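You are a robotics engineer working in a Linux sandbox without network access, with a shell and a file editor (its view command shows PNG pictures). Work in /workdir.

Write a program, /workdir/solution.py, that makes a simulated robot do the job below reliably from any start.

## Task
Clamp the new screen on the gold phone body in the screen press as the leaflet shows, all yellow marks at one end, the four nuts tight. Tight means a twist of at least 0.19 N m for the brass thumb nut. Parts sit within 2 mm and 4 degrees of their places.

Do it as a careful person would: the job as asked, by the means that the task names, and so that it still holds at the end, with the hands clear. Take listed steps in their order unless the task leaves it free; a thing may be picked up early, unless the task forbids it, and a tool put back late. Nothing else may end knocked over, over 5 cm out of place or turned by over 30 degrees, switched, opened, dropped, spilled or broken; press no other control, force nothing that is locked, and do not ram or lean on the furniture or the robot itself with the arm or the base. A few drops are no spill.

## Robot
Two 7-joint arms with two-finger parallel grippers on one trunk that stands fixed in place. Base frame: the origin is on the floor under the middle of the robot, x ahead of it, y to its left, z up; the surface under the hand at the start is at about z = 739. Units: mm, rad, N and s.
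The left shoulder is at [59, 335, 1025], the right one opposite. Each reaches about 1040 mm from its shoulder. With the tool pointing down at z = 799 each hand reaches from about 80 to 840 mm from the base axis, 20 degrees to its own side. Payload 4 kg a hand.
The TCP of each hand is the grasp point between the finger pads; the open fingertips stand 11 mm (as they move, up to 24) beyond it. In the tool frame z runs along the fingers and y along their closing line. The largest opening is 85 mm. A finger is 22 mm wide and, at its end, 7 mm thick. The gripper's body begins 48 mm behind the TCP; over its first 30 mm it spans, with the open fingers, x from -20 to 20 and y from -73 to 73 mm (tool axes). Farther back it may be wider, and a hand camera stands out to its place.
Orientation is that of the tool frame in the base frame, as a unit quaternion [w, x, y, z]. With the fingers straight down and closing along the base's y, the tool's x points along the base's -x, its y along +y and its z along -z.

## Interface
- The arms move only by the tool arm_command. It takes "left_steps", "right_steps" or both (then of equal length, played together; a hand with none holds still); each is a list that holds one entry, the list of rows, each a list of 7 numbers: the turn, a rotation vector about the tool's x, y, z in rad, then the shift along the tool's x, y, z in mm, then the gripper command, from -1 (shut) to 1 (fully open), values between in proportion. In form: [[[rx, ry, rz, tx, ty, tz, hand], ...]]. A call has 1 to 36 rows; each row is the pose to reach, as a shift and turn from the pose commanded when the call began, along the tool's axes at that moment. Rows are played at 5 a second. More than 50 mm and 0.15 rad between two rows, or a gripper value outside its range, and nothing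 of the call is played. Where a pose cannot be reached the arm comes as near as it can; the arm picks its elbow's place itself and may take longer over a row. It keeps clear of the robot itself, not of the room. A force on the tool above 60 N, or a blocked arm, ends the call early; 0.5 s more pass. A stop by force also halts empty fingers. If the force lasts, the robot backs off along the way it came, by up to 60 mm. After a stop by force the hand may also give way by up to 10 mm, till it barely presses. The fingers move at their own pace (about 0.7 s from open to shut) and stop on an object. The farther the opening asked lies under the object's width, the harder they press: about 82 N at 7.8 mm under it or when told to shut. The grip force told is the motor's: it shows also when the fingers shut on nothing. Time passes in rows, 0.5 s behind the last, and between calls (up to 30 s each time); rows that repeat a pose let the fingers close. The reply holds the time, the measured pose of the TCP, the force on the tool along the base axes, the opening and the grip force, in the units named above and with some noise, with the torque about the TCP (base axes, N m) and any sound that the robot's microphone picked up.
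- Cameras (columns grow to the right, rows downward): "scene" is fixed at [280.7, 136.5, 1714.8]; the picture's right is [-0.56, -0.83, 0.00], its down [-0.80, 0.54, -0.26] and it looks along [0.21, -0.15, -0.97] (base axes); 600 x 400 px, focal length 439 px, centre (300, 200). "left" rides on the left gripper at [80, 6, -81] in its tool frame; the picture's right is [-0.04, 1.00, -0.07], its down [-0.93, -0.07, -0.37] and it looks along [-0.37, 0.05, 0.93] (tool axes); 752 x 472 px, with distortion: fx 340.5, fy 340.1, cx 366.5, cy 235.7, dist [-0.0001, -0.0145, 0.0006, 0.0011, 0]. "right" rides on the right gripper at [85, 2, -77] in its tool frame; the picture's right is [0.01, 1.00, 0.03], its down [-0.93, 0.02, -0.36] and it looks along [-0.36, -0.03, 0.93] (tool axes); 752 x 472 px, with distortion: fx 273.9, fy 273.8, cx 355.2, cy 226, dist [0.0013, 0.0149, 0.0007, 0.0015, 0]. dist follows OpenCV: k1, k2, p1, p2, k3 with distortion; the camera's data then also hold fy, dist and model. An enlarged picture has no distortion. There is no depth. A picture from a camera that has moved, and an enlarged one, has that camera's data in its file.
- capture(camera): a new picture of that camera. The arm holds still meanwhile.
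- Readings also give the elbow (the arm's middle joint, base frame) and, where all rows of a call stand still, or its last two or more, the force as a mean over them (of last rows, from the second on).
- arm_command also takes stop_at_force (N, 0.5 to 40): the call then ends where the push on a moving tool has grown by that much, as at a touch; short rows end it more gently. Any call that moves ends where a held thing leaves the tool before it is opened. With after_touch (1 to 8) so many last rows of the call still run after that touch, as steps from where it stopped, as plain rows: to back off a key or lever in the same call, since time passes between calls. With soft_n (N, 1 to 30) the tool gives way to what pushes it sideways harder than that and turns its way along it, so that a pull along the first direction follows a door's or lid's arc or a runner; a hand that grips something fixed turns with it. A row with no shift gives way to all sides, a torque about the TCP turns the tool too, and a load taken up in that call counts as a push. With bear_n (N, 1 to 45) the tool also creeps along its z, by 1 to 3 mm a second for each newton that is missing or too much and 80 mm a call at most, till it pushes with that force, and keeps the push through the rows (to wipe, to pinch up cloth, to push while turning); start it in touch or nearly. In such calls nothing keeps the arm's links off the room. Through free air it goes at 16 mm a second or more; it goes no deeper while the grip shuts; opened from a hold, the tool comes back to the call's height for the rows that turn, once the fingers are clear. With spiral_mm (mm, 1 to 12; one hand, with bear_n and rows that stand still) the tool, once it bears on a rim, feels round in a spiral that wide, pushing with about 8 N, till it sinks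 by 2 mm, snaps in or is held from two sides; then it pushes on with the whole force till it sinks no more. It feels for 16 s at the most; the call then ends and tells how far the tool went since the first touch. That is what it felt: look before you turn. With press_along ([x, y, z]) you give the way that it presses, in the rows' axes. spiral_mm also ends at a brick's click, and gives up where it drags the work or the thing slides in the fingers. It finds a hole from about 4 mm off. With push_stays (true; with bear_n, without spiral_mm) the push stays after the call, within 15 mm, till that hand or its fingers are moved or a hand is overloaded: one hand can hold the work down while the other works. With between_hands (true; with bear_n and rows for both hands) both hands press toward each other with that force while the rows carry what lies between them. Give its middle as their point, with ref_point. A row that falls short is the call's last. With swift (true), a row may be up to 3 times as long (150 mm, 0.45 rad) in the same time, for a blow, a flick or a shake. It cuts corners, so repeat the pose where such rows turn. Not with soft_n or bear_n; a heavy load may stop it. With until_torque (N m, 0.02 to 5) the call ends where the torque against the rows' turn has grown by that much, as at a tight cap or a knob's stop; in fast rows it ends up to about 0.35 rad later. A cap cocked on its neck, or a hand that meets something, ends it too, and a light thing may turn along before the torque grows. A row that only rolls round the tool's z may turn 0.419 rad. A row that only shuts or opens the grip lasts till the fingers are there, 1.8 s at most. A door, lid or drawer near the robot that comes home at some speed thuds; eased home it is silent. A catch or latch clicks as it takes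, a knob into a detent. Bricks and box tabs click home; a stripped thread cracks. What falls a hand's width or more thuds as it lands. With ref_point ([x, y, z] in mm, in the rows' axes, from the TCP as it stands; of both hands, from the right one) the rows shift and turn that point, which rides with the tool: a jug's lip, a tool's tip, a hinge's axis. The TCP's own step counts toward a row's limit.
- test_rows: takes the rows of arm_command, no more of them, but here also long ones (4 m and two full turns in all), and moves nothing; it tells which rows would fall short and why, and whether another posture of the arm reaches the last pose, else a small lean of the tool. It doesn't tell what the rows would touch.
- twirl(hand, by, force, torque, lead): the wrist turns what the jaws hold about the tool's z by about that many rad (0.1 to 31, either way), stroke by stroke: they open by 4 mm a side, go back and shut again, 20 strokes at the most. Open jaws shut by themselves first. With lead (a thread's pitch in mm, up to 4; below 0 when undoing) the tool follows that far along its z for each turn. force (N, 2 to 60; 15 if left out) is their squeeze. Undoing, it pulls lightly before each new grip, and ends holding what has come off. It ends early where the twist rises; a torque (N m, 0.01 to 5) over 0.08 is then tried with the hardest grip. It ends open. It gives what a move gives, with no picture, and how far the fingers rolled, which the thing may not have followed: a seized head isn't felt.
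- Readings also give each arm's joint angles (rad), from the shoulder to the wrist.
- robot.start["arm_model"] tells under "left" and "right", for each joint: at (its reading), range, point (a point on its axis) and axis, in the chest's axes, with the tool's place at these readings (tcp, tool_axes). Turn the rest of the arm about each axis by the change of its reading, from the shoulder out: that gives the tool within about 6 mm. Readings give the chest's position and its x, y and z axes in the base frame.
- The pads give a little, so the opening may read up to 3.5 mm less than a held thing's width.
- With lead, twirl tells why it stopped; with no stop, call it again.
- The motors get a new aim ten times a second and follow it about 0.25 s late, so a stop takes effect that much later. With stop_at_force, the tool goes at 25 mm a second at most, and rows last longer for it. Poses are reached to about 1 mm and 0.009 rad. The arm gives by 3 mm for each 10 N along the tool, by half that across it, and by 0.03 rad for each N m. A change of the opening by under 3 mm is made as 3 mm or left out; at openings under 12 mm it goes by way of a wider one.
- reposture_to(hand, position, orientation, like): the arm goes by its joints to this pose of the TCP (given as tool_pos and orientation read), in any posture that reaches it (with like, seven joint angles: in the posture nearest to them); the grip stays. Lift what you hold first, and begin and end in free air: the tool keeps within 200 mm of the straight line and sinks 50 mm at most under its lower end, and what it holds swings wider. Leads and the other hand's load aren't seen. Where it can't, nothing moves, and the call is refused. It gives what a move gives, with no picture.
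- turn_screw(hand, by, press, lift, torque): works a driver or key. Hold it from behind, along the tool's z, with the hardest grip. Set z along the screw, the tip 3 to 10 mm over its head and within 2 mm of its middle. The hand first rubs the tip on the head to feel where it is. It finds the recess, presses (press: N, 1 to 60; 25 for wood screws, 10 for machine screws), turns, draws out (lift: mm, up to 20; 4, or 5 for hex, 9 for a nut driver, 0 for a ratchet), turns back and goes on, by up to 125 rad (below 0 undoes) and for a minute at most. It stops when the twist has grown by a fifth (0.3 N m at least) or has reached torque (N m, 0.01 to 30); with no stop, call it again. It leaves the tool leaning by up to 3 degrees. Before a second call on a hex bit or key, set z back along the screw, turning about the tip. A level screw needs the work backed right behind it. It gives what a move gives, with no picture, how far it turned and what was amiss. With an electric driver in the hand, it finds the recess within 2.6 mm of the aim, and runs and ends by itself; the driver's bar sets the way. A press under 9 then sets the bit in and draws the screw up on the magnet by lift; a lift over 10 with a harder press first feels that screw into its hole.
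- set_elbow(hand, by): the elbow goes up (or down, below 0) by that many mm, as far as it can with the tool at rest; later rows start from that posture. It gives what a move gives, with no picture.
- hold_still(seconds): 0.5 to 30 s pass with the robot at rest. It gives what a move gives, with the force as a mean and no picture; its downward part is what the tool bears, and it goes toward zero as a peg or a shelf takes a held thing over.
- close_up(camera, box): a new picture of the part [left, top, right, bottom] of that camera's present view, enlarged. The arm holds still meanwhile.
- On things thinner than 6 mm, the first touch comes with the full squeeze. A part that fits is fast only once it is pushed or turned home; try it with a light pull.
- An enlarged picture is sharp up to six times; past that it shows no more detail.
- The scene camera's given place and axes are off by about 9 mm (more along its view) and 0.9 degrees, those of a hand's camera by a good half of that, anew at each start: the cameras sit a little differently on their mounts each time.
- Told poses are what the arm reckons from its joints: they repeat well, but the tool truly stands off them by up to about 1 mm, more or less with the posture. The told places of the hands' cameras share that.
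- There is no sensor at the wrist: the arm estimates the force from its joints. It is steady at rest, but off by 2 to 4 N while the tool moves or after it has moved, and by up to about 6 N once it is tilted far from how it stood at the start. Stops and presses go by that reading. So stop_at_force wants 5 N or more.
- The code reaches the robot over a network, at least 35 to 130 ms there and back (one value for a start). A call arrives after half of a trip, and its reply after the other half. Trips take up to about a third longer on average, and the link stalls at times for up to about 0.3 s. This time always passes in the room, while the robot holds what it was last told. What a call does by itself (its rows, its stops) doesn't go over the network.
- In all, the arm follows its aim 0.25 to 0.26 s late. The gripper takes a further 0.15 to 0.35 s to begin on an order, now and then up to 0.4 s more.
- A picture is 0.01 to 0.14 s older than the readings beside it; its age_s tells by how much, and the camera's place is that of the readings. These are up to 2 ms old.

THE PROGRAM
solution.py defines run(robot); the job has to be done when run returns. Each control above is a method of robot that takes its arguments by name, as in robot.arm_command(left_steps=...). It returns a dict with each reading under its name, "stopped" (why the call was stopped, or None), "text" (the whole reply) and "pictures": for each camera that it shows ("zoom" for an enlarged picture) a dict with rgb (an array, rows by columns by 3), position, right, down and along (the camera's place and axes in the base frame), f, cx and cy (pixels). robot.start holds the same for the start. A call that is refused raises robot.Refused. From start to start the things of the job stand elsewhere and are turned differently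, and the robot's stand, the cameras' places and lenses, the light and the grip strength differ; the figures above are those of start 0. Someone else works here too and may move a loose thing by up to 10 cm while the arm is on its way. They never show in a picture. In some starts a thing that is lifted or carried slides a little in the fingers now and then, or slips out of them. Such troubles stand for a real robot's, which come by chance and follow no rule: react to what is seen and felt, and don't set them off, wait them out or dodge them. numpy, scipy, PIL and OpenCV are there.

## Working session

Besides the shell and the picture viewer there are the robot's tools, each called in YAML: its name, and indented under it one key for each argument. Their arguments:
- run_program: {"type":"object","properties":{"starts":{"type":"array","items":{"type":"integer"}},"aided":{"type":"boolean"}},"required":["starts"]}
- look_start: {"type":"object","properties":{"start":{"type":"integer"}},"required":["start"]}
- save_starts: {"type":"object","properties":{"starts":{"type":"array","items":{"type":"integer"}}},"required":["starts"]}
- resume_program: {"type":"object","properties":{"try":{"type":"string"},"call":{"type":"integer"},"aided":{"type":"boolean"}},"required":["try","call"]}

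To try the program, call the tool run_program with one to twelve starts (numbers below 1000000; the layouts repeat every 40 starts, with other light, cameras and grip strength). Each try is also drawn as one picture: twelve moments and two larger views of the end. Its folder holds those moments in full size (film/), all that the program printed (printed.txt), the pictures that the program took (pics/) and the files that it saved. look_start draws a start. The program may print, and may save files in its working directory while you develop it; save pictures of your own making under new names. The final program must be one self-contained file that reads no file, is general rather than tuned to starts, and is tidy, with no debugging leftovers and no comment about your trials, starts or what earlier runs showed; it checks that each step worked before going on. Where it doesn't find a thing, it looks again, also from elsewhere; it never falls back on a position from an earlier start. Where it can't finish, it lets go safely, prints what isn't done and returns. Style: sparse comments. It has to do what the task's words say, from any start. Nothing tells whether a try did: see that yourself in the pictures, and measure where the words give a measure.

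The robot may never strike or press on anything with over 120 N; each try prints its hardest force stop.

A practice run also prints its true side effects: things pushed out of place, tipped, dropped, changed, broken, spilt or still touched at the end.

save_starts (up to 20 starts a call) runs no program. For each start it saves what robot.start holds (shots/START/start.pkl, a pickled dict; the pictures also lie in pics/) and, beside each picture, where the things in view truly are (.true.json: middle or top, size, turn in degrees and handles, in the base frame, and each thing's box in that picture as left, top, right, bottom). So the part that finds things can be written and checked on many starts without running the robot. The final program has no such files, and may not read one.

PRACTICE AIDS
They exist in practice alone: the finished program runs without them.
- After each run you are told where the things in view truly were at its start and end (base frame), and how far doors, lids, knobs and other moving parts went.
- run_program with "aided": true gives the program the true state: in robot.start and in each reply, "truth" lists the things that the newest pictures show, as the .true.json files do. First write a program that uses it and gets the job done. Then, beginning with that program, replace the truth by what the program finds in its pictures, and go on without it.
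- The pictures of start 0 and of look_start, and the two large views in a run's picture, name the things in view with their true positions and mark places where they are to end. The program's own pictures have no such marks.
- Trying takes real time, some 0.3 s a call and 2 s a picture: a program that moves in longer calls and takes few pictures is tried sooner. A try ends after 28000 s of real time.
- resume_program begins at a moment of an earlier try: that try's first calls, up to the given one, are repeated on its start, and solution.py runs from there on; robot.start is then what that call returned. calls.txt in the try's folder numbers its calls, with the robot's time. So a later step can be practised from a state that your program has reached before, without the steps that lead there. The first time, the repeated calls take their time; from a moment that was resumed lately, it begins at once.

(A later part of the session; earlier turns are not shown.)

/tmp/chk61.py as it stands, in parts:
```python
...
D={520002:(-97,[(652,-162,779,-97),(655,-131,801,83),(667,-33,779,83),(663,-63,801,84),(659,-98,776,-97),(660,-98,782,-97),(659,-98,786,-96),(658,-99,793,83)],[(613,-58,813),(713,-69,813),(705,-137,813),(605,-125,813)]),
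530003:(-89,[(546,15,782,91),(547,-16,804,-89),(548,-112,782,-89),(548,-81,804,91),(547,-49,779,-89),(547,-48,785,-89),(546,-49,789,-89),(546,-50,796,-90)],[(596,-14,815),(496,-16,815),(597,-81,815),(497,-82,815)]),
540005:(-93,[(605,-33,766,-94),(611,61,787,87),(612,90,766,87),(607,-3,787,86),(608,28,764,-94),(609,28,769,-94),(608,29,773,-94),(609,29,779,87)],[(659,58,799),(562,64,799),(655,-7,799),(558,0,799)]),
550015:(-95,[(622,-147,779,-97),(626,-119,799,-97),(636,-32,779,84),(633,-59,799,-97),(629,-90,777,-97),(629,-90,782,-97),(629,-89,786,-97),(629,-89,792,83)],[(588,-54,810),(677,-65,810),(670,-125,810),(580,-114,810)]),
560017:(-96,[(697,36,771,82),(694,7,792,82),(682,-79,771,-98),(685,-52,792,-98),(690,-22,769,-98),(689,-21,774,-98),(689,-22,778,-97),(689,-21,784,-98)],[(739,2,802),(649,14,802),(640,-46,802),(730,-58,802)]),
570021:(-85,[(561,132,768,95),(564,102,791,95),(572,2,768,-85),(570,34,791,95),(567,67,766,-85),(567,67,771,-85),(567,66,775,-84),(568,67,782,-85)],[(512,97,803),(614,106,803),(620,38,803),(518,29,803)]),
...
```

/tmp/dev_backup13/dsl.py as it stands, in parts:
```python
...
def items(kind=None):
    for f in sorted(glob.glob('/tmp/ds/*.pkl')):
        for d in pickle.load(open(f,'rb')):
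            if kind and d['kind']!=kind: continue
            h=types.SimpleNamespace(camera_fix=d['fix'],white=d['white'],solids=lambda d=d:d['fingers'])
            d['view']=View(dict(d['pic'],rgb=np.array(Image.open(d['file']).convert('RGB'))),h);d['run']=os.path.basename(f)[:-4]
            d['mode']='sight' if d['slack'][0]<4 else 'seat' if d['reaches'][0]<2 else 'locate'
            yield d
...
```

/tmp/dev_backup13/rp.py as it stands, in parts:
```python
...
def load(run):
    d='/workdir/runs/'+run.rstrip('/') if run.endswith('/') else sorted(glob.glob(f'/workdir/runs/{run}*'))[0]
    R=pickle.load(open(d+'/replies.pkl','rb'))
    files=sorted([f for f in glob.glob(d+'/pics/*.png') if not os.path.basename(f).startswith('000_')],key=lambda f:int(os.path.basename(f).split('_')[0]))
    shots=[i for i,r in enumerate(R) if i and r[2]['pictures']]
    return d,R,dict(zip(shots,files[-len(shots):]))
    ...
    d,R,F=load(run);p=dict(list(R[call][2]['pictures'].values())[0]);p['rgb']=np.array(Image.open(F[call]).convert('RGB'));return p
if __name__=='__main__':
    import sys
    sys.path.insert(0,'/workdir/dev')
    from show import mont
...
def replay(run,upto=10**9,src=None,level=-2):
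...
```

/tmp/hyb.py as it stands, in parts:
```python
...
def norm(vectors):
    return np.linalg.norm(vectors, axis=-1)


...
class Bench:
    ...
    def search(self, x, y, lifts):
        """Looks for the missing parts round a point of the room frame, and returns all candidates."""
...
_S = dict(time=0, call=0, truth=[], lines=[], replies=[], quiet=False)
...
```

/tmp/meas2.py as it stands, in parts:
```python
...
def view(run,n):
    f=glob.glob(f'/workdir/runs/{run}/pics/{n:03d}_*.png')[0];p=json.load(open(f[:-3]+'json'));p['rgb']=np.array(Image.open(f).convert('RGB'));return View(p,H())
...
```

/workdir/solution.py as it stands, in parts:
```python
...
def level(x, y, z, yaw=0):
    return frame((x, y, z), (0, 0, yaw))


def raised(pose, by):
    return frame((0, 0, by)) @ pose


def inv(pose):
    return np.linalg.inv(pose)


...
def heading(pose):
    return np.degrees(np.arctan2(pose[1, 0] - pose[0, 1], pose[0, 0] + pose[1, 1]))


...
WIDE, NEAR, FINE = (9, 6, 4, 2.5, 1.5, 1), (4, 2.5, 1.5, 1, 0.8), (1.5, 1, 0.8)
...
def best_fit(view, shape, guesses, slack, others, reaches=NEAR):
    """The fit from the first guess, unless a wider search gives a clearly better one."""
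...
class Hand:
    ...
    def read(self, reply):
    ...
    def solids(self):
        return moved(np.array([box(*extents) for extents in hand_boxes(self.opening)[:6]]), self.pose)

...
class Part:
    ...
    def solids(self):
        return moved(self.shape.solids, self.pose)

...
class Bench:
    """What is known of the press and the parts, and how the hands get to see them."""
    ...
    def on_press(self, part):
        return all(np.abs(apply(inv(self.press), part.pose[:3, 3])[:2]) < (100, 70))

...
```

View /tmp/m.png

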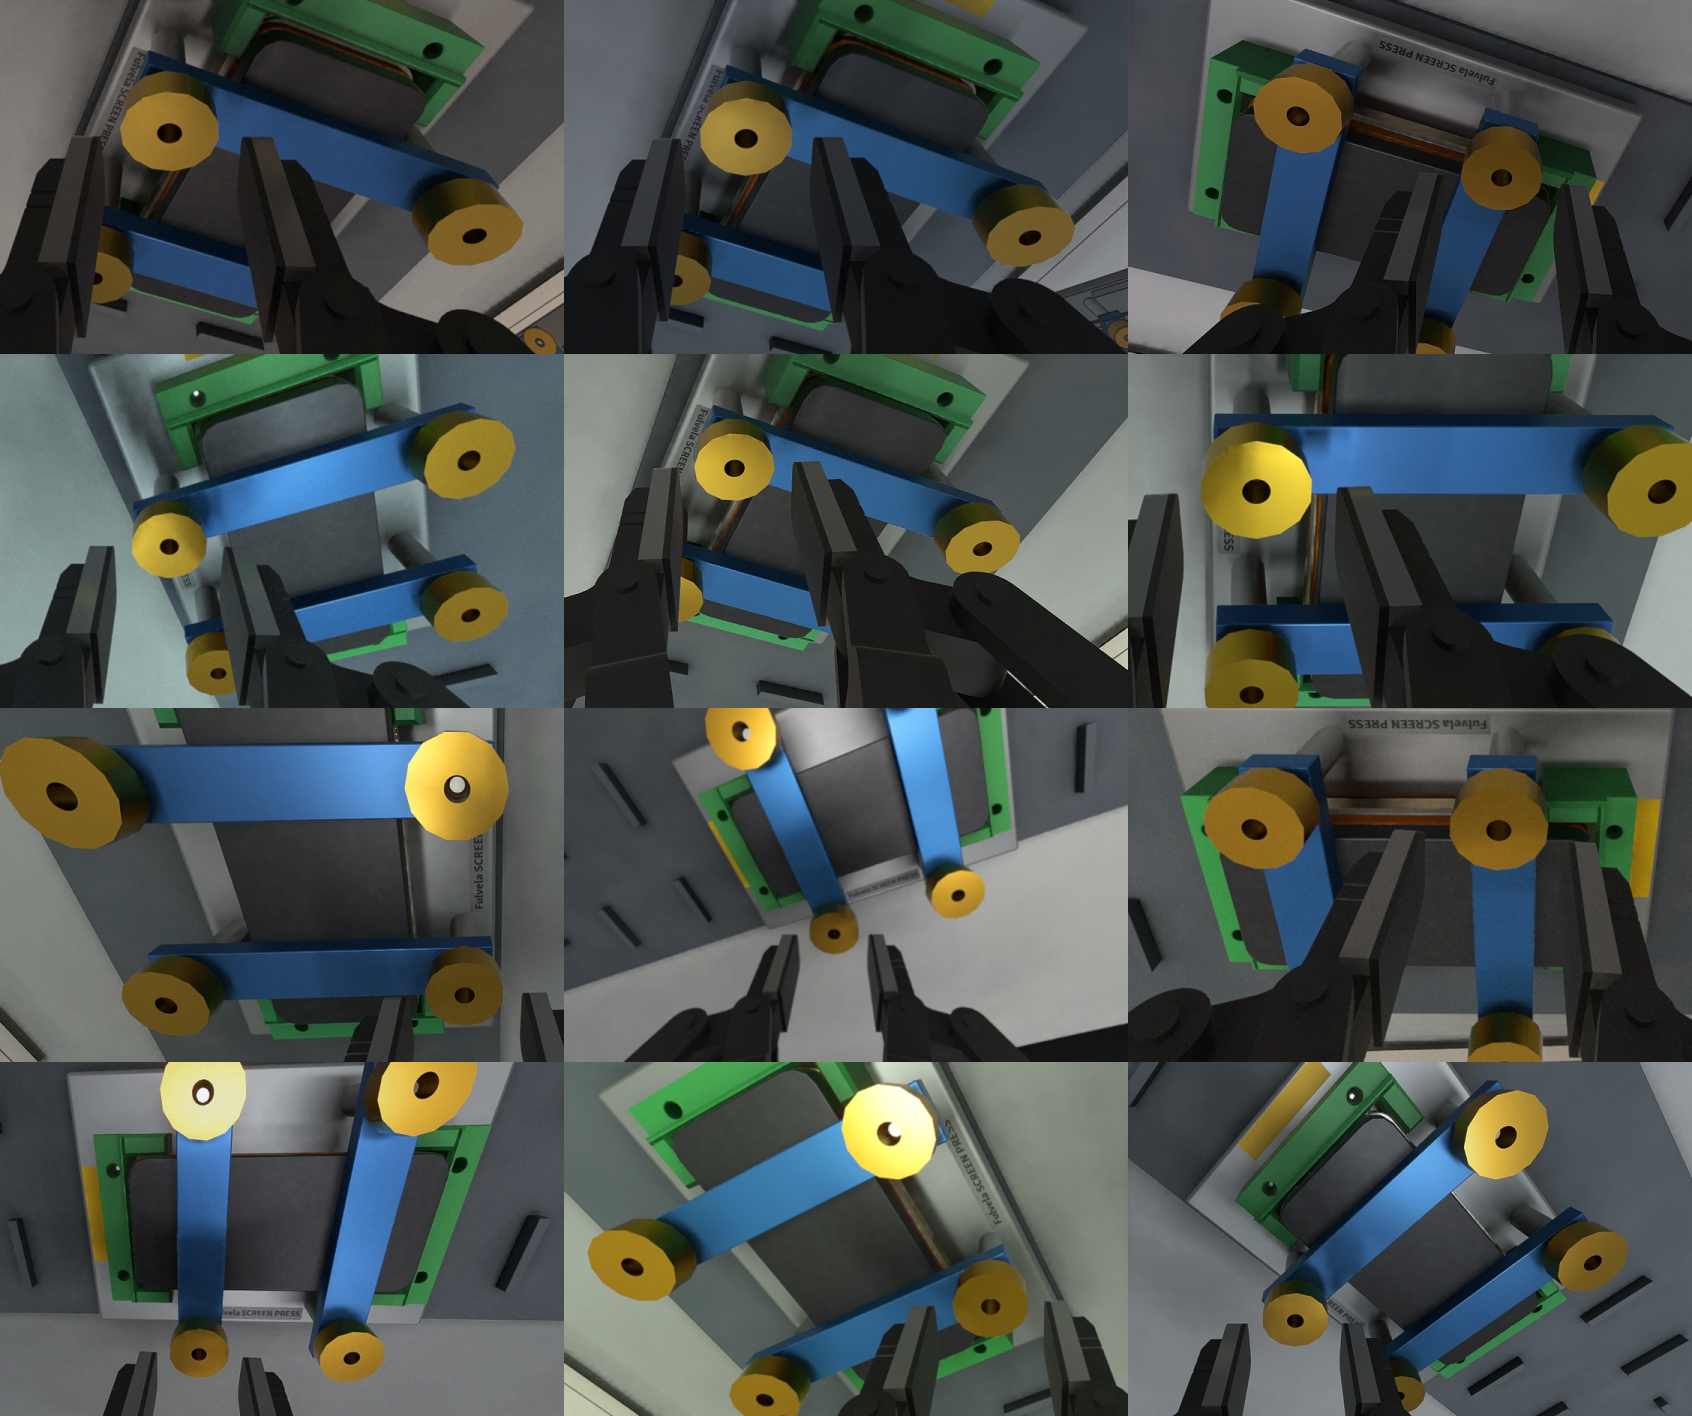

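```bash
cd /workdir && head -c 900 shots/3/pics/000_left.true.json; echo; cat /tmp/ends.py | head -40; cat /tmp/meas.py | head -60; for d in runs/*/; do if [ -f $d/replies.pkl ]; then echo -n "$(basename $d) "; fi; done
```

```text
{"time_s": 0.0, "things": [{"name": "green mould end", "centre": [660.0, -2.0, 768.0], "size": [32.0, 79.0, 25.0], "yaw": -175.0, "tilt": 0, "foot_top_z": [756.0, 780.0], "box": [226, 313, 291, 345]}, {"name": "blue clamp bar", "centre": [558.0, 229.0, 768.0], "size": [21.0, 123.0, 8.0], "yaw": -84.0, "tilt": 0, "foot_top_z": [763.0, 772.0], "box": [435, 228, 462, 324]}, {"name": "green mould end", "centre": [652.0, -100.0, 768.0], "size": [32.0, 79.0, 25.0], "yaw": -6.0, "tilt": 0, "foot_top_z": [756.0, 780.0], "box": [150, 296, 219, 334]}, {"name": "blue clamp bar", "centre": [565.0, -326.0, 768.0], "size": [21.0, 123.0, 8.0], "yaw": 91.0, "tilt": 0, "foot_top_z": [763.0, 772.0], "box": [-29, 191, 29, 285]}, {"name": "gold phone body", "centre": [612.0, -227.0, 767.0], "size": [129.0, 60.0, 8.0], "yaw": 78.0, "tilt": 0, "foot_top_z": [763.0, 771.0], "box": [33, 247, 138, 313]}, {"name"
import numpy as np
np.set_printoptions(precision=1,suppress=True,linewidth=200)
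# start: nuts, moulds, bars, body, screen, foam, plate, press z
D={28:([(709,-6),(611,-9),(612,-74),(710,-72)],[(659,22),(662,-103)],[(662,-73),(660,-8)],(661,-41),(661,-40),(661,-41),(661,-39)),
29:([(532,-85),(636,-87),(531,-154),(634,-156)],[(582,-187),(585,-54)],[(583,-155),(585,-85)],(583,-121),(584,-120),(583,-121),(584,-120)),
30:([(578,38),(479,36),(579,-28),(481,-30)],[(528,67),(531,-59)],[(529,37),(530,-29)],None,None,(528,4),(529,3)),
31:([(533,-95),(633,-102),(628,-169),(528,-161)],[(585,-69),(577,-195)],[(583,-98),(579,-165)],(581,-132),(581,-132),(580,-133),(581,-132)),
32:([(556,5),(645,-5),(639,-65),(549,-55)],[(591,-87),(604,27)],[(594,-60),(601,0)],None,None,(598,-30),(597,-29)),
33:([(564,-107),(666,-117),(557,-175),(660,-185)],[(606,-211),(619,-81)],[(608,-180),(615,-112)],(612,-146),(613,-146),(612,-146),(612,-145)),
34:([(592,-108),(685,-41),(687,-105),(590,-44)],[(640,-135),(637,-14)],[(640,-106),(637,-42)],(639,-75),(639,-75),(640,-75),(639,-75)),
35:([(493,-88),(593,-91),(491,-155),(591,-158)],[(544,-59),(540,-187)],[(544,-90),(542,-156)],(543,-123),None,(542,-122),(542,-122)),
36:([(535,5),(627,14),(540,-56),(632,-48)],[(579,37),(589,-80)],[(580,9),(586,-51)],None,(584,-22),(584,-22),(584,-21)),
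37:([(542,-85),(639,-91),(537,-150),(635,-156)],[(584,-183),(593,-59)],[(591,-88),(587,-152)],(589,-120),(589,-121),(588,-121),(589,-121)),
38:([(596,34),(699,32),(697,-37),(595,-34)],[(649,63),(645,-67)],[(648,32),(647,-35)],(647,-2),(648,-2),(647,-1),(648,-2)),
39:([(568,-77),(478,-2),(471,-67),(575,-12)],[(529,22),(516,-101)],[(519,-72),(527,-7)],(522,-39),(523,-39),(521,-40),(523,-41)),
4004:([(497,-97),(597,-44),(503,-34),(591,-107)],[(553,-11),(541,-131)],[(550,-39),(544,-101)],(547,-71),(547,-71),(548,-72),(547,-72)),
6007:([(563,-26),(652,-32),(559,-86),(648,-91)],[(602,-115),(609,-2)],[(608,-29),(604,-88)],(606,-59),(606,-58),(606,-58),(606,-58))}
A={k:[] for k in('moulds','bars','body','screen','foam','plate')}
for s,(n,m,b,*ps) in D.items():
    c=np.mean(n,0);row=[np.mean(m,0),np.mean(b,0),*ps]
    print(s,*['%s %s'%(k,None if p is None else np.array(p)-c) for k,p in zip(A,row)],sep=' | ')
    for k,p in zip(A,row):
        if p is not None:A[k].append(np.array(p)-c)
for k,v in A.items(): v=np.array(v);print(k,'mean',v.mean(0).round(2),'std',v.std(0).round(2),'max %.2f'%np.linalg.norm(v,axis=1).max())
import json,glob,numpy as np,sys
from PIL import Image
np.set_printoptions(precision=2,suppress=True,linewidth=200)
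G={'__name__':'s'};exec(open('/workdir/runs/031_start39/solution.py').read(),G);globals().update({k:v for k,v in G.items() if not k.startswith('__')})
class H:
    camera_fix=np.eye(4)
    def solids(s): return NOTHING
def view(run,n):
    f=glob.glob(f'/workdir/runs/{run}/pics/{n:03d}_*.png')[0];p=json.load(open(f[:-3]+'json'));p['rgb']=np.array(Image.open(f).convert('RGB'));return View(p,H())
exec(open('/tmp/ends.py').read().split('A={')[0])
np.set_printoptions(precision=2)
# start: foam pic, plate pic, press x,y, mid z, yaw
P={28:(158,173,660,-42,770,-88),29:(177,192,583,-121,771,-91),30:(143,175,529,3,769,-89),31:(202,217,581,-132,782,-94),32:(157,186,597,-31,779,-96),33:(169,184,612,-145,785,-96),34:(178,193,637,-74,771,-89),35:(145,162,542,-123,779,-92),36:(142,172,584,-22,778,-85),37:(141,157,589,-120,784,-94),38:(145,161,646,0,769,-91),39:(144,160,525,-40,779,-90)}
for s,(a,b,x,y,z,yaw) in P.items():
    n=np.array(D[s][0],float);c=n.mean(0);sc=norm(n-c).mean()/norm(STUD[:2])
    sh={k:f(sc) for k,f in SHAPES.items()};ps=press_shape(sc)
    pl=[level(*sc*np.array(q[1:4]),q.yaw) for q in SEATS]
    out=[]
    for pic,k in((a,4),(b,5)):
        v=view('031_start%d'%s,pic);g=level(x,y,z-15.3*sc,yaw)
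        asm=Assembly([(ps,np.eye(4)),*[(sh[SEATS[i].kind],pl[i]) for i in range(k+1)]])
        f=strongest(fit_pose([v],asm,g@level(dx,dy,0),(8,8,8,.5,.5,2),WIDE) for dx in(-4,0,4) for dy in(-4,0,4))
        asm2=Assembly(asm.members[:3]);o=np.concatenate([moved(sh[SEATS[i].kind].solids,f.pose@pl[i]) for i in range(2,k+1)])
        f=fit_pose([v],asm2,f.pose,(2,2,2,.3,.3,1),FINE,o)
        o=np.concatenate([moved(m.solids,f.pose@p) for m,p in asm.members[:3]])
        shape=sh[SEATS[k].kind];shape.give=0
        q=fit_pose([v],shape,f.pose@pl[k],(3,3,.5,.5,.5,2),NEAR,o)
        e=(q.pose-f.pose@pl[k])[:3,3]
        out.append('%s %.2f %.2f seen %s true %s'%(SEATS[k].kind,f.support,q.support,e,np.array(D[s][k+1])-c))
    print(s,'%.3f'%sc,*out,sep=' | ')
007_start0 008_start0 009_start0 010_start0 011_start0 012_start0 013_start1 013_start3 014_start1 014_start17 014_start19 014_start2 015_start10 015_start4 016_start17 016_start8 017_start17 017_start19 017_start5 017_start6 019_start1 019_start11 019_start12 019_start13 019_start7 019_start9 020_start14 020_start2 020_start7 020_start9 021_start0 021_start10 021_start15 021_start16 021_start18 021_start3 021_start4 021_start8 022_start10 022_start4 023_start10 023_start4 024_start12 024_start15 024_start3 024_start6 025_start1 025_start18 026_start1 027_start1 028_start20 028_start21 028_start22 028_start23 028_start24 028_start25 028_start26 028_start27 029_start1003 029_start12345 029_start130 029_start2019 029_start213 029_start266 029_start41 029_start5026 029_start54321 029_start7777 029_start85 029_start99842 032_start34 032_start39 033_start12345 033_start30 033_start32 033_start33 033_start34 033_start36 033_start39 033_start99842 034_start12345 035_start12345 036_start12345 037_start12345 039_start280016 040_start250008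 041_start250008 042_start250008 043_start250008 044_start250008 047_start450012 057_start450012 057_start673 057_start698 057_start753 058_start641 058_start648 058_start650 058_start673 058_start698 058_start700 058_start716 058_start729 058_start733 058_start736 058_start751 058_start772 059_start450012 059_start698 059_start772 060_start772 
```

```bash
cd /workdir && for k in body screen foam plate; do echo $k; grep -h "placed $k" runs/05[789]*/log.txt runs/033*/log.txt runs/029*/log.txt | python -c "
import sys,re,numpy as np
np.set_printoptions(precision=2,suppress=True,linewidth=200)
v=np.array([[float(x) for x in re.search(r'off \[(.*?)\]',l).group(1).split()] for l in sys.stdin]);v=v[np.hypot(v[:,0],v[:,1])<4]
print(len(v),'mean',v.mean(0),'std',v.std(0),'r sorted',np.sort(np.hypot(v[:,0],v[:,1]))[::-1][:12])"; done
cat >> /tmp/chk61.py <<'E'
print()
np.set_printoptions(precision=2,suppress=True,linewidth=200)
A=[]
for s,(y0,P,N) in D.items():
    P=np.array(P,float);N=np.array(N,float)
    c=np.r_[N[:,:2],P[[0,2],:2]].mean(0)
    A.append(np.r_[P[4:,:2],[P[[1,3],:2].mean(0)]]-c);print(s,A[-1].ravel(),np.linalg.norm(A[-1],axis=1))
A=np.array(A);print(A.mean(0).ravel(),A.std(0).ravel())
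E
python /tmp/chk61.py | tail -14; grep -B8 -A1 "placed plate" runs/058_start641/log.txt | cut -c1-200
```

```text
body
34 mean [0.16 0.41 0.75] std [0.48 0.42 0.25] r sorted [1.34 1.26 1.25 1.2  1.11 1.1  1.05 1.02 0.99 0.97 0.95 0.94]
screen
33 mean [0.09 0.27 0.5 ] std [0.39 0.45 0.19] r sorted [1.37 1.21 1.07 0.94 0.92 0.9  0.82 0.81 0.77 0.77 0.66 0.66]
foam
33 mean [-0.    0.04  0.4 ] std [0.35 0.43 0.49] r sorted [1.07 0.97 0.96 0.85 0.85 0.76 0.76 0.64 0.61 0.6  0.59 0.58]
plate
37 mean [-0.1  -0.08  0.56] std [0.7  0.72 0.53] r sorted [2.11 2.03 1.7  1.67 1.36 1.28 1.28 1.27 1.2  1.2  1.15 1.11]

520002 [-0.17 -0.67  0.83 -0.67 -0.17 -0.67 -1.17 -1.67 -0.17  0.33] [0.69 1.07 0.69 2.03 0.37]
530003 [ 0.33 -0.67  0.33  0.33 -0.67 -0.67 -0.67 -1.67  0.83 -0.17] [0.75 0.47 0.94 1.8  0.85]
540005 [-0.5  -0.67  0.5  -0.67 -0.5   0.33  0.5   0.33  0.5   0.33] [0.83 0.83 0.6  0.6  0.6 ]
550015 [ 0.17 -0.5   0.17 -0.5   0.17  0.5   0.17  0.5   0.67  0.5 ] [0.53 0.53 0.53 0.53 0.83]
560017 [ 0.5  -0.17 -0.5   0.83 -0.5  -0.17 -0.5   0.83  0.   -0.67] [0.53 0.97 0.53 0.97 0.67]
570021 [ 0.83 -0.33  0.83 -0.33  0.83 -1.33  1.83 -0.33  0.83  0.67] [0.9  0.9  1.57 1.86 1.07]
580022 [-0.17  0.17 -0.17 -0.83 -0.17 -0.83 -0.17 -0.83  0.33  0.17] [0.24 0.85 0.85 0.85 0.37]
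590024 [ 0.5   0.83  0.5  -1.17  0.5  -1.17  0.5  -0.17  1.   -0.17] [0.97 1.27 1.27 0.53 1.01]
600025 [-0.17  0.    0.83  0.   -0.17  0.   -0.17  0.   -0.17 -0.5 ] [0.17 0.83 0.17 0.17 0.53]
610030 [-1.17  0.67 -0.17  0.67  0.83  1.67  0.83  0.67 -0.17  0.17] [1.34 0.69 1.86 1.07 0.24]
620035 [ 0.17 -0.5   1.17 -0.5   0.17 -1.5  -0.83 -0.5  -0.33  0.  ] [0.53 1.27 1.51 0.97 0.33]
630039 [ 0.67  0.    0.67  0.   -0.33  0.   -0.33  1.    0.67  0.5 ] [0.67 0.67 0.33 1.05 0.83]
[ 0.08 -0.15  0.42 -0.24  0.   -0.32  0.   -0.15  0.33  0.1 ] [0.53 0.49 0.48 0.59 0.49 0.86 0.79 0.86 0.46 0.39]
2| 189  398.9   move right 8 err [-0.32  0.2  -0.17] [-0.1  -0.11 -0.08] F [-1.7 -0.4  0.9] open 61.2 T -0.01 roll 287/296 
1| 190  398.9 sight plate 0.90 c1.00 [ 0.04 -0.16  0.03] [-0.04  0.02 -0.12] 
2| 191  401.2   move right 7 err [ 0.38 -0.07  3.46] [ 0.19  0.3  -0.03] F [-0.3 -2.5  5.2] open 61.2 T -0.09 roll 287/296 
1| 191  401.2 down plate [ 0.38 -0.07  0.46] [-0.3 -2.5  5.2]
2| 192  402.8   move right 1 err [0.26 0.05 2.52] [ 0.21  0.13 -0.02] F [ 0.3 -2.1  2. ] open 68.8 T -0.09 roll 287/296 
2| 193  404.5   move right 5 err [ 0.2  -0.56 -1.32] [-0.34 -0.06 -0.01] F [-1.   0.2  0.9] open 68.8 T -0.17 roll 287/296 
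1| 194  404.5 locate plate (-0.1 0.3 31.4 y-0.0 s0.3) 0.97 c1.00 [-0.08  0.33  0.47] [-0.03 -0.25 -0.04] 
2| 194  404.5   press 0.89 [-0.2  -0.14 -0.19] 0.00
0| 194  404.5 placed plate off [0.15 0.48 0.56] [-0.05 -0.21 -0.04]
1| 194  404.5 plan bar ways_to_seat 4.0 right w 22/32 [ 0.  -0.  18.1] tilt -0 lean 0 roll 177 | tilt -0 lean -0 roll 208 | (-34.5 0.0 40.4 y90.0 s0.0)
```

```bash
cd /workdir && cat > /tmp/track.py <<'E'
import sys;sys.path.insert(0,'/workdir/dev')
from rp import *
from multiprocessing import Pool
import io,contextlib
HOOK='''
_T=[]
_pi=Bench.press_in
def press_in(self,view):
    pose=_pi(self,view)
    for part in self.parts:
        if part.kind=="plate" and (part.seat or (self.on_press(part) and not view.hand.part)):
            seat=pose@level(0,0,28.7*self.scale)
            o=self.solids([part])
            q,sup=best_fit(view,part.shape,[raised(seat,0.3)],(3,3,0.4,.3,.3,2),o,NEAR)
            e=inv(seat)@q
            _T.append((_S["call"],sum(p.seat is not None for p in self.parts),view.hand.side[0],*e[:3,3],heading(e),sup,heading(pose)))
    return pose
Bench.press_in=press_in
'''
def one(run):
    f='/tmp/h_%s.py'%run;open(f,'w').write(open('/workdir/runs/%s/solution.py'%run).read()+HOOK)
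    with contextlib.redirect_stdout(io.StringIO()):
        G,job,fits=replay(run+'/',src=f)
    return run,G['_T'],[l for l in G['_S']['lines'] if 'plate' in l and l[0] in '01' and 'found' not in l and 'plan' not in l]
if __name__=='__main__':
    runs=[os.path.basename(d) for d in sorted(glob.glob('/workdir/runs/05[89]_*')) if not d.endswith('058_start772')]
    out=[]
    with Pool(2) as p:
        for r in p.imap(one,runs):
            out.append(r)
    pickle.dump(out,open('/tmp/track.pkl','wb'))
    for run,T,L in out:
        print(run,[l[l.index('off'):][:26] for l in L if 'placed' in l])
        print('   ',' '.join('%d%s(%.1f %.1f|%.0f)'%(t[1],t[2],t[3],t[4],100*t[7]) for t in T))
E
time python /tmp/track.py
```

```text
058_start641 ['off [0.15 0.48 0.56] [-0.0']
    5r(0.1 0.5|97) 6r(0.9 0.0|92) 6r(1.1 0.2|96) 7l(0.5 0.3|97) 7l(0.8 0.3|84) 8r(1.5 0.1|97) 8r(1.4 0.1|98) 9r(1.5 0.5|93) 9r(0.7 0.5|92) 10l(-0.0 -0.0|0) 10l(1.6 0.0|95) 11l(1.6 0.4|92) 11l(1.6 0.0|88)
058_start648 ['off [-0.19  0.58  0.66] [ ']
    5r(-0.2 0.6|92) 6r(-0.3 0.4|90) 6r(-0.7 0.5|98) 7l(-0.2 1.6|70) 7l(1.0 -0.5|85) 8r(1.5 -0.1|96) 8r(1.5 -0.5|95) 9r(1.5 -0.3|93) 9r(1.8 -0.4|90) 10l(-0.0 -0.0|0) 10l(1.5 -0.5|95) 11l(1.5 -0.3|88) 11l(0.5 0.3|93)
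058_start650 ['off [0.73 1.5  0.46] [-0.2', 'off [-0.71 -1.55  0.61] [ ', 'off [ 0.41 -0.35  0.36] [-']
    5l(0.7 1.5|95) 5r(0.7 1.5|91) 5r(-0.4 0.4|92) 6r(-0.4 -0.0|96) 6r(0.2 0.3|98) 7l(-0.6 0.3|100) 7l(-1.6 0.2|100) 8l(-1.4 0.2|97) 8l(-0.0 0.0|0) 9l(-1.1 -0.5|96) 9l(-1.3 -0.7|92) 10r(-0.5 -0.4|93) 10r(0.4 -0.9|81) 11r(-0.5 -0.5|88) 11r(-1.5 0.1|91)
058_start673 ['off [-0.   -1.2   0.47] [ ']
    5r(-0.0 1.2|95) 6r(-0.0 0.7|88) 6r(-0.4 0.7|94) 7l(-1.4 0.6|97) 7l(-1.1 0.9|98) 8r(-0.6 0.7|97) 8r(-0.6 0.6|93) 9r(-0.6 1.3|87) 9r(-1.2 1.2|96) 10l(0.0 0.0|0) 10l(-0.7 0.4|95) 11l(-0.5 1.3|94) 11l(-0.6 0.9|86)
058_start698 ['off [-0.06  0.68  0.24] [-']
    5r(-0.1 0.7|88) 6l(-0.8 0.4|96) 6l(-0.7 0.4|96) 7r(-0.8 0.3|95) 7r(-0.9 0.2|95) 8l(-0.8 0.2|100) 8l(-1.0 0.9|100) 9r(-0.1 0.6|90) 9r(-1.0 0.5|93) 10l(-0.1 0.1|96) 10l(-1.1 -0.1|97) 11r(-0.1 0.6|90) 11r(-0.1 0.6|96)
058_start700 ['off [-0.41 -0.23  0.16] [ ']
    5r(-0.4 -0.2|98) 6l(-0.2 -0.5|94) 6l(-0.2 -0.4|98) 7r(-0.6 -0.7|100) 7r(-1.2 -0.6|100) 8r(-0.3 -0.6|94) 8r(-1.2 -0.2|98) 9r(-0.3 -0.2|91) 9r(-1.2 -0.2|93) 10l(-0.3 -0.4|100) 10l(-0.6 -0.4|88) 11l(-0.6 0.1|78) 11l(-0.4 -0.1|88)
058_start716 ['off [-0.5   0.63  0.71] [ ']
    5r(-0.6 0.6|91) 6l(-1.0 0.5|100) 6l(-0.6 0.6|82) 7r(-0.7 0.5|95) 7r(-0.6 0.5|100) 8r(-0.2 0.3|97) 8r(-0.1 0.2|97) 9r(-0.2 0.7|91) 9r(-0.4 0.4|98) 10l(-0.2 0.1|88) 10l(-0.6 0.5|95) 11l(-0.2 0.3|94) 11l(-0.2 0.5|92)
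058_start729 ['off [-0.61  0.4  -0.47] [ ']
    5r(-0.6 0.4|98) 6r(0.2 -0.3|92) 6r(0.2 -0.2|100) 7l(-0.5 -0.3|96) 7l(-0.5 -0.3|98) 8l(-0.1 0.0|83) 8l(0.5 0.1|76) 9l(0.8 0.4|90) 9l(-0.0 -0.0|0) 10r(-0.0 -0.0|0) 10r(0.3 -0.5|92) 11r(1.1 0.4|92) 11r(1.4 0.1|96)
058_start733 ['off [0.11 0.45 0.15] [-0.2']
    5l(0.1 0.4|92) 6l(0.4 0.2|90) 6l(1.6 -0.2|98) 7r(0.9 0.1|92) 7r(0.9 0.3|93) 8r(1.6 0.4|90) 8r(1.0 0.2|97) 9r(1.6 0.5|89) 9r(1.0 0.6|88) 10l(-0.0 0.0|0) 10l(2.9 -0.2|76) 11l(1.7 0.3|92) 11l(1.7 -0.3|96)
058_start736 ['off [ 0.44 -0.82  0.63] [-']
    5r(-0.4 0.8|97) 6l(-0.7 0.9|92) 6l(-0.8 0.9|98) 7r(-0.8 0.6|100) 7r(-0.8 0.7|98) 8r(-0.4 0.8|88) 8r(-0.4 0.9|91) 9r(-0.4 0.9|91) 9r(-0.4 0.4|90) 10l(-0.3 0.4|94) 10l(-0.3 0.8|95) 11l(-0.2 0.4|92) 11l(-0.4 0.5|73)
058_start751 ['off [-0.2  -0.87  0.41] [-']
    5r(0.2 0.9|91) 6r(-0.0 0.6|94) 6r(0.4 0.5|88) 7l(0.3 0.5|97) 7l(-0.0 0.4|100) 8r(0.5 0.5|94) 8r(0.4 0.8|85) 9r(0.4 0.7|91) 9r(0.5 1.2|100) 10l(0.7 0.4|96) 10l(-0.0 0.0|0) 11l(0.6 0.9|94) 11l(-0.2 1.2|94)
059_start450012 ['off [ 0.37 -1.23  0.43] [0']
    5r(-0.4 1.2|79) 6r(-0.5 1.3|88) 6r(-0.6 1.4|96) 7l(-0.6 1.1|100) 7l(-0.6 1.2|98) 8l(-0.9 1.6|98) 8l(-0.6 1.4|98) 9r(-0.3 1.2|94) 9r(0.0 1.6|100) 10l(-0.4 1.2|91) 10l(-0.0 0.9|95) 11r(-0.5 1.2|94) 11r(-0.5 1.2|90)
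059_start698 ['off [-0.98  0.61  0.4 ] [-']
    5r(-1.0 0.6|85) 6l(-1.8 0.4|100) 6l(-0.7 0.3|94) 7r(-1.1 0.0|95) 7r(-0.8 -0.0|98) 8l(-0.9 0.2|95) 8l(-0.9 0.2|98) 9r(-0.0 0.3|87) 9r(-0.6 0.5|90) 10l(-0.0 0.0|0) 10l(-0.2 -0.1|96) 11r(-0.0 0.3|90) 11r(-0.7 0.4|88)
059_start772 ['off [ 0.47 -0.28 -0.6 ] [0']
    5r(-0.4 0.3|89) 6l(0.1 -0.1|98) 6l(0.1 -0.2|94) 7r(-0.0 -0.3|97) 7r(-0.1 -0.3|98) 8r(0.8 -0.3|100) 8r(0.4 0.3|83) 9r(0.7 0.3|94) 9r(0.5 0.3|93) 10l(-0.0 -0.0|0) 10l(-0.5 -0.1|93) 11l(0.5 -0.2|83) 11l(0.4 -0.4|94)
real	3m17.730s
user	6m5.076s
sys	0m1.933s
```

```bash
cd /workdir && python /tmp/ends.py | tail -6; python - <<'E'
import pickle
for run,T,L in pickle.load(open('/tmp/track.pkl','rb')):
    print(run,[t[0] for t in T])
    for l in L:
        if any(k in l for k in('locate','sight','down','placed')): print('    ',l[:130])
E
```

```text
moulds mean [ 0.2 -0.2] std [0.3 0.3] max 0.79
bars mean [0.3 0.2] std [0.4 0.3] max 1.00
body mean [ 0.3 -0.2] std [0.5 0.4] max 1.12
screen mean [ 0.6 -0.1] std [0.4 0.5] max 1.46
foam mean [ 0.1 -0.3] std [0.9 0.7] max 2.06
plate mean [ 0.4 -0. ] std [0.4 0.9] max 1.50
058_start641 [194, 202, 208, 217, 223, 232, 272, 280, 332, 341, 411, 419, 459]
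     1| 182  385.5 locate plate (180.3 60.0 2.4 y-0.2 s0.2) 0.97 c1.00 [-0.11 -1.01  0.09] [ 0.01  0.19 -0.05] 
     1| 188  396.4 sight plate 0.92 c1.00 [ 0.53 -0.25 -0.37] [-0.17  0.06  0.09] 
     1| 190  398.9 sight plate 0.90 c1.00 [ 0.04 -0.16  0.03] [-0.04  0.02 -0.12] 
     1| 191  401.2 down plate [ 0.38 -0.07  0.46] [-0.3 -2.5  5.2]
     1| 194  404.5 locate plate (-0.1 0.3 31.4 y-0.0 s0.3) 0.97 c1.00 [-0.08  0.33  0.47] [-0.03 -0.25 -0.04] 
     0| 194  404.5 placed plate off [0.15 0.48 0.56] [-0.05 -0.21 -0.04]
058_start648 [150, 158, 164, 173, 179, 200, 239, 247, 288, 297, 368, 376, 417]
     1| 138  242.6 locate plate (184.7 65.2 3.5 y0.2 s0.9) 0.98 c1.00 [ 1.08 -0.97 -0.3 ] [ 0.12 -0.66 -0.06] 
     1| 144  252.4 sight plate 0.92 c1.00 [ 0.63 -0.08  1.21] [-0.51  0.51 -0.11] 
     1| 146  254.7 sight plate 0.98 c1.00 [-0.16  0.1  -0.07] [0.09 0.08 0.  ] 
     1| 147  256.8 down plate [ 0.81 -0.12  0.31] [-0.1 -0.3  5.3]
     1| 150  260.5 locate plate (-0.4 0.7 28.1 y-0.2 s0.3) 0.92 c1.00 [-0.37  0.69  0.48] [ 0.08 -0.22 -0.19] 
     0| 150  260.5 placed plate off [-0.19  0.58  0.66] [ 0.07 -0.18 -0.2 ]
058_start650 [134, 143, 155, 163, 169, 178, 184, 192, 300, 308, 351, 373, 416, 424, 474]
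     1| 122  210.5 locate plate (-167.9 -33.1 0.4 y1.4 s0.5) 0.94 c1.00 [ 1.38  0.57 -0.54] [-0.   -0.85 -0.92] 
     1| 128  220.8 sight plate 0.95 c1.00 [0.15 0.83 2.42] [0.07 0.65 0.73] 
     1| 130  223.1 sight plate 0.94 c1.00 [-0.22 -0.21 -0.21] [ 0.12  0.01 -0.06] 
     1| 131  225.1 down plate [ 0.71 -0.3  -0.52] [-0.3  0.   4.6]
     1| 134  228.6 locate plate (-0.1 0.8 29.1 y0.1 s0.5) 0.94 c1.00 [-0.16  0.82 -0.61] [-0.23  0.44  0.08] 
     0| 134  228.6 placed plate off [0.73 1.5  0.46] [-0.25  0.41  0.06]
     1| 143  267.8 locate plate (-1.0 1.7 26.9 y179.0 s0.9) 0.91 c1.00 [-0.13 -0.4  -1.17] [-0.15  0.7  -0.38] 
     0| 143  267.8 placed plate off [-0.71 -1.55  0.61] [ 0.85 -0.31  0.2 ]
     1| 149  276.7 sight plate 0.92 c1.00 [-0.23 -0.16 -0.44] [-1.04  0.43 -0.36] 
     1| 151  279.1 sight plate 0.86 c1.00 [ 0.13 -0.07 -0.55] [ 0.45 -0.03  0.03] 
     1| 152  281.0 down plate [0.73 0.45 0.36] [ 1.2 -0.5  1.6]
     1| 155  284.6 locate plate (-0.2 0.1 26.5 y180.0 s0.1) 0.92 c1.00 [ 0.18 -0.08  0.24] [-0.03 -0.07 -0.02] 
     0| 155  284.6 placed plate off [ 0.41 -0.35  0.36] [-0.02 -0.05  0.01]
058_start673 [152, 160, 166, 175, 181, 190, 239, 247, 298, 307, 438, 446, 490]
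     1| 140  262.7 locate plate (175.7 73.7 0.5 y174.3 s0.7) 0.94 c1.00 [-1.16  0.68 -1.5 ] [-0.03  0.61 -0.39] 
     1| 146  274.0 sight plate 0.94 c1.00 [-0.39  0.12  1.29] [-0.1  -0.59  0.03] 
     1| 148  276.4 sight plate 0.94 c1.00 [-0.04 -0.58 -0.09] [-1.01 -0.03  0.11] 
     1| 149  278.5 down plate [ 0.72 -0.2   0.46] [-1.7  1.1  3.9]
     1| 152  281.7 locate plate (0.1 1.2 31.5 y179.9 s0.3) 0.94 c1.00 [-0.13 -1.16  0.25] [ 0.25 -0.21 -0.09] 
     0| 152  281.7 placed plate off [-0.   -1.2   0.47] [ 0.23 -0.22 -0.03]
058_start698 [133, 142, 148, 157, 163, 172, 216, 225, 268, 277, 329, 338, 385]
     1| 121  217.3 locate plate (166.1 74.8 1.1 y7.4 s0.9) 0.92 c1.00 [ 1.03 -0.1  -1.93] [ 0.01 -0.62  0.18] 
     1| 127  227.5 sight plate 0.92 c1.00 [0.29 0.7  2.2 ] [ 0.1   1.12 -0.15] 
     1| 129  230.1 sight plate 0.89 c1.00 [-0.22 -0.35 -0.14] [-0.29  0.11  0.04] 
     1| 130  232.2 down plate [ 0.61 -0.02  0.22] [-2.   0.   3.9]
     1| 133  235.8 locate plate (-0.2 0.2 28.7 y0.2 s0.3) 0.85 c1.00 [-0.22  0.2   0.19] [-0.22  0.12  0.16] 
     0| 133  235.8 placed plate off [-0.06  0.68  0.24] [-0.23  0.18  0.2 ]
058_start700 [133, 142, 148, 157, 163, 171, 218, 226, 265, 274, 313, 322, 367]
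     1| 121  204.3 locate plate (168.0 78.1 2.9 y7.2 s0.1) 0.95 c0.90 [-0.03 -0.4   0.83] [ 0.02  0.04 -0.03] 
     1| 127  214.7 sight plate 0.97 c0.93 [ 0.92 -0.18 -0.45] [-0.72  0.32 -0.13] 
     1| 129  217.1 sight plate 0.94 c0.93 [-0.19 -0.28  0.63] [-0.51  0.19 -0.01] 
     1| 130  219.3 down plate [-0.21  0.41 -0.1 ] [ 0.2 -2.5  5.2]
     1| 133  222.1 locate plate (-0.4 -0.3 29.4 y-0.2 s0.2) 0.98 c0.90 [-0.41 -0.28  0.14] [ 0.12 -0.2  -0.17] 
     0| 133  222.1 placed plate off [-0.41 -0.23  0.16] [ 0.12 -0.19 -0.19]
058_start716 [149, 158, 164, 173, 179, 187, 236, 252, 291, 300, 339, 347, 395]
     1| 137  224.9 locate plate (171.1 61.4 3.5 y17.6 s0.3) 0.97 c1.00 [ 0.19 -0.44 -0.06] [-0.01 -0.08 -0.06] 
     1| 143  235.3 sight plate 1.00 c1.00 [ 0.41 -0.02  0.24] [-0.12 -0.17  0.21] 
     1| 145  237.4 sight plate 1.00 c1.00 [-0.09 -0.13  0.24] [ 0.15 -0.01 -0.05] 
     1| 146  239.3 down plate [ 0.65  0.56 -0.13] [-2.1 -0.4  2.4]
     1| 149  242.4 locate plate (-0.3 0.9 28.7 y-0.2 s0.4) 0.95 c1.00 [-0.33  0.86  0.3 ] [ 0.15 -0.38 -0.16] 
     0| 149  242.4 placed plate off [-0.5   0.63  0.71] [ 0.13 -0.25 -0.1 ]
058_start729 [136, 156, 162, 171, 177, 185, 242, 250, 297, 306, 388, 423, 471]
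     1| 124  217.1 locate plate (176.2 63.5 1.4 y0.0 s0.3) 1.00 c0.99 [ 0.23 -0.81  1.04] [ 0.07 -0.11 -0.01] 
     1| 130  227.3 sight plate 0.94 c0.97 [-0.36 -0.35  0.24] [ 0.43  0.47 -0.13] 
     1| 132  229.6 sight plate 0.94 c0.99 [ 0.05 -0.36 -0.08] [0.11 0.05 0.01] 
     1| 133  231.7 down plate [0.67 0.42 0.03] [-0.7 -1.3  2.1]
     1| 136  234.8 locate plate (-0.5 0.8 30.9 y-0.2 s0.2) 0.95 c0.99 [-0.44  0.83 -0.23] [ 0.15 -0.03 -0.21] 
     0| 136  234.8 placed plate off [-0.61  0.4  -0.47] [ 0.14 -0.08 -0.16]
058_start733 [136, 144, 150, 159, 165, 173, 208, 216, 251, 260, 340, 348, 383]
     1| 124  221.4 locate plate (-183.6 -40.5 0.6 y2.0 s0.3) 0.97 c1.00 [-0.83  0.45 -0.09] [ 0.02  0.23 -0.2 ] 
     1| 130  231.6 sight plate 0.98 c1.00 [ 0.4  -0.09  0.14] [ 0.26 -0.52  0.12] 
     1| 132  234.0 sight plate 0.97 c0.99 [-0.14  0.16 -0.22] [ 0.07 -0.05 -0.06] 
     1| 133  236.1 down plate [ 0.19 -0.42 -0.35] [-3.1 -1.1  3.2]
     1| 136  239.9 locate plate (0.1 0.5 29.6 y-0.3 s0.4) 0.92 c1.00 [ 0.16  0.55 -0.03] [-0.26 -0.28 -0.25] 
     0| 136  239.9 placed plate off [0.11 0.45 0.15] [-0.26 -0.31 -0.25]
058_start736 [132, 141, 147, 156, 162, 170, 209, 217, 272, 281, 326, 335, 371]
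     1| 120  212.3 locate plate (179.3 49.4 2.9 y173.2 s0.4) 1.00 c1.00 [-0.16  0.51 -0.34] [-0.14  0.32  0.18] 
     1| 126  222.1 sight plate 0.92 c1.00 [-0.32  0.17  1.38] [ 0.03 -0.37  0.05] 
     1| 128  224.2 sight plate 0.95 c1.00 [-0.37 -0.19  0.26] [-0.19 -0.   -0.02] 
     1| 129  226.1 down plate [-0.06  0.25 -0.19] [0.7 0.2 3.4]
     1| 132  228.8 locate plate (-0.2 0.7 28.4 y-179.9 s0.3) 0.94 c1.00 [ 0.18 -0.68  0.14] [-0.02 -0.31  0.11] 
     0| 132  228.8 placed plate off [ 0.44 -0.82  0.63] [-0.   -0.28  0.1 ]
058_start751 [136, 144, 150, 159, 165, 174, 213, 221, 260, 269, 339, 347, 387]
     1| 124  228.8 locate plate (178.2 75.0 1.0 y175.7 s0.7) 0.89 c1.00 [-0.57  0.88 -0.63] [-0.02  0.42  0.02] 
     1| 130  239.4 sight plate 0.89 c1.00 [-0.04  0.04  0.6 ] [ 0.86 -0.38  0.12] 
     1| 132  242.0 sight plate 0.95 c1.00 [-0.52 -0.14 -0.11] [-0.81  0.    0.02] 
     1| 133  244.2 down plate [0.38 0.27 0.46] [-1.  -1.9  5. ]
     1| 136  248.2 locate plate (0.1 0.9 29.8 y-179.7 s0.2) 0.91 c1.00 [-0.1  -0.89  0.42] [-0.09  0.11  0.31] 
     0| 136  248.2 placed plate off [-0.2  -0.87  0.41] [-0.08  0.09  0.37]
059_start450012 [132, 140, 146, 155, 161, 169, 212, 221, 264, 273, 323, 332, 375]
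     1| 120  204.4 locate plate (172.1 63.7 2.7 y154.1 s0.2) 0.95 c1.00 [0.07 0.52 0.51] [-0.02  0.    0.  ] 
     1| 126  214.4 sight plate 0.91 c1.00 [ 0.57 -0.14  0.46] [-0.25  0.17 -0.17] 
     1| 128  216.6 sight plate 0.94 c1.00 [0.02 0.02 0.07] [ 0.06 -0.11  0.05] 
     1| 129  218.4 down plate [0.45 0.44 0.16] [-2.   0.5  2.6]
     1| 132  221.6 locate plate (-0.3 1.1 26.8 y-179.9 s0.2) 0.82 c1.00 [ 0.35 -1.1   0.21] [0.18 0.13 0.07] 
     0| 132  221.6 placed plate off [ 0.37 -1.23  0.43] [0.18 0.06 0.03]
059_start698 [133, 142, 148, 157, 163, 172, 215, 224, 276, 285, 336, 345, 391]
     1| 121  215.0 locate plate (166.1 75.3 1.4 y7.3 s0.9) 0.88 c1.00 [ 1.13 -0.03 -1.4 ] [ 0.01 -0.67  0.1 ] 
     1| 127  225.4 sight plate 0.92 c1.00 [-0.13  0.22  1.39] [-0.04  1.3  -0.  ] 
     1| 129  227.8 sight plate 0.94 c1.00 [-0.41 -0.16 -0.21] [-0.12  0.01  0.02] 
     1| 130  230.0 down plate [0.67 0.54 0.45] [-0.5 -0.9  3.2]
     1| 133  233.3 locate plate (-0.7 0.6 28.7 y-0.2 s0.2) 0.88 c1.00 [-0.69  0.58  0.24] [-0.03 -0.21 -0.22] 
     0| 133  233.3 placed plate off [-0.98  0.61  0.4 ] [-0.04 -0.17 -0.26]
059_start772 [134, 156, 162, 171, 177, 185, 228, 236, 279, 288, 331, 339, 386]
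     1| 122  207.0 locate plate (171.3 64.7 3.2 y154.4 s0.3) 0.98 c1.00 [0.22 1.01 0.49] [ 0.04  0.15 -0.53] 
     1| 128  216.9 sight plate 0.98 c1.00 [-0.32 -0.26 -2.23] [ 0.1  -0.34 -0.31] 
     1| 130  218.9 sight plate 0.91 c1.00 [0.46 0.07 0.01] [-0.06 -0.02  0.12] 
     1| 131  220.9 down plate [ 0.42  0.28 -0.13] [-2.8  0.   2.8]
     1| 134  224.6 locate plate (-0.6 0.3 27.3 y-179.9 s0.3) 0.85 c1.00 [ 0.59 -0.27 -0.5 ] [0.25 0.14 0.09] 
     0| 134  224.6 placed plate off [ 0.47 -0.28 -0.6 ] [0.25 0.16 0.07]
```

```bash
cd /workdir && head -30 /tmp/creep.py; python dev/rp.py 058_start648/ 2 150 164 173 179 200 417
```

```text
import sys,re,io,contextlib,pickle
sys.path.insert(0,'/workdir/dev')
from rp import *
from multiprocessing import Pool
def one(run):
    L=open(f'/workdir/runs/{run}/log.txt').read()
    upto=int(re.findall(r'\| *(\d+) +[\d.]+ placed bar',L)[-1])
    r=Replay(run+'/',upto);G={'__name__':'sol'}
    exec(open(r.d+'/solution.py').read(),G);G['_S']['level']=-2
    out=[];keep=[];pin=G['Bench'].press_in;inv=G['inv']
    def press_in(b,view):
        P=pin(b,view)
        keep.append(dict(call=r.i,rgb=view.rgb.astype(np.float16),focal=view.focal,centre=view.centre,grain=view.grain,told=view.told,fix=view.hand.camera_fix,fingers=view.fingers,P=P,known=view.hand.press,bpress=b.press,scale=b.scale,side=view.hand.side,held=view.hand.part and view.hand.part.kind,tool=view.hand.pose,
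            parts=[(p.kind,p.pose,p.seat and G['SEATS'].index(p.seat)) for p in b.parts]))
        for p in b.parts:
            if p.kind=='plate' and b.on_press(p) and view.hand.part is not p:
                f=G['fit_pose']([view],p.shape,P@G['level'](0,0,28.7*b.scale),(3,3,1.5,1,1,2),G['NEAR'],b.solids([p]))
                e=(inv(P)@f.pose)[:3,3]-(0,0,28.7*b.scale);c=(inv(P)@view.pose)[:3,3]
                out.append('%d cam(%.0f,%.0f) %.1f %.1f %.1f'%(r.i,*c[:2],*e))
        return P
    G['Bench'].press_in=press_in
    job=G['Job'](G['_Recorder'](r))
    with contextlib.redirect_stdout(io.StringIO()):
        try: job.work()
        except Done: pass
    pickle.dump(keep,open(f'/tmp/views_{run}.pkl','wb'))
    return run+' | '+' | '.join(out)
if __name__=='__main__':
    with Pool(2) as p:
        for l in p.imap(one,sys.argv[1:]): print(l,flush=True)
```

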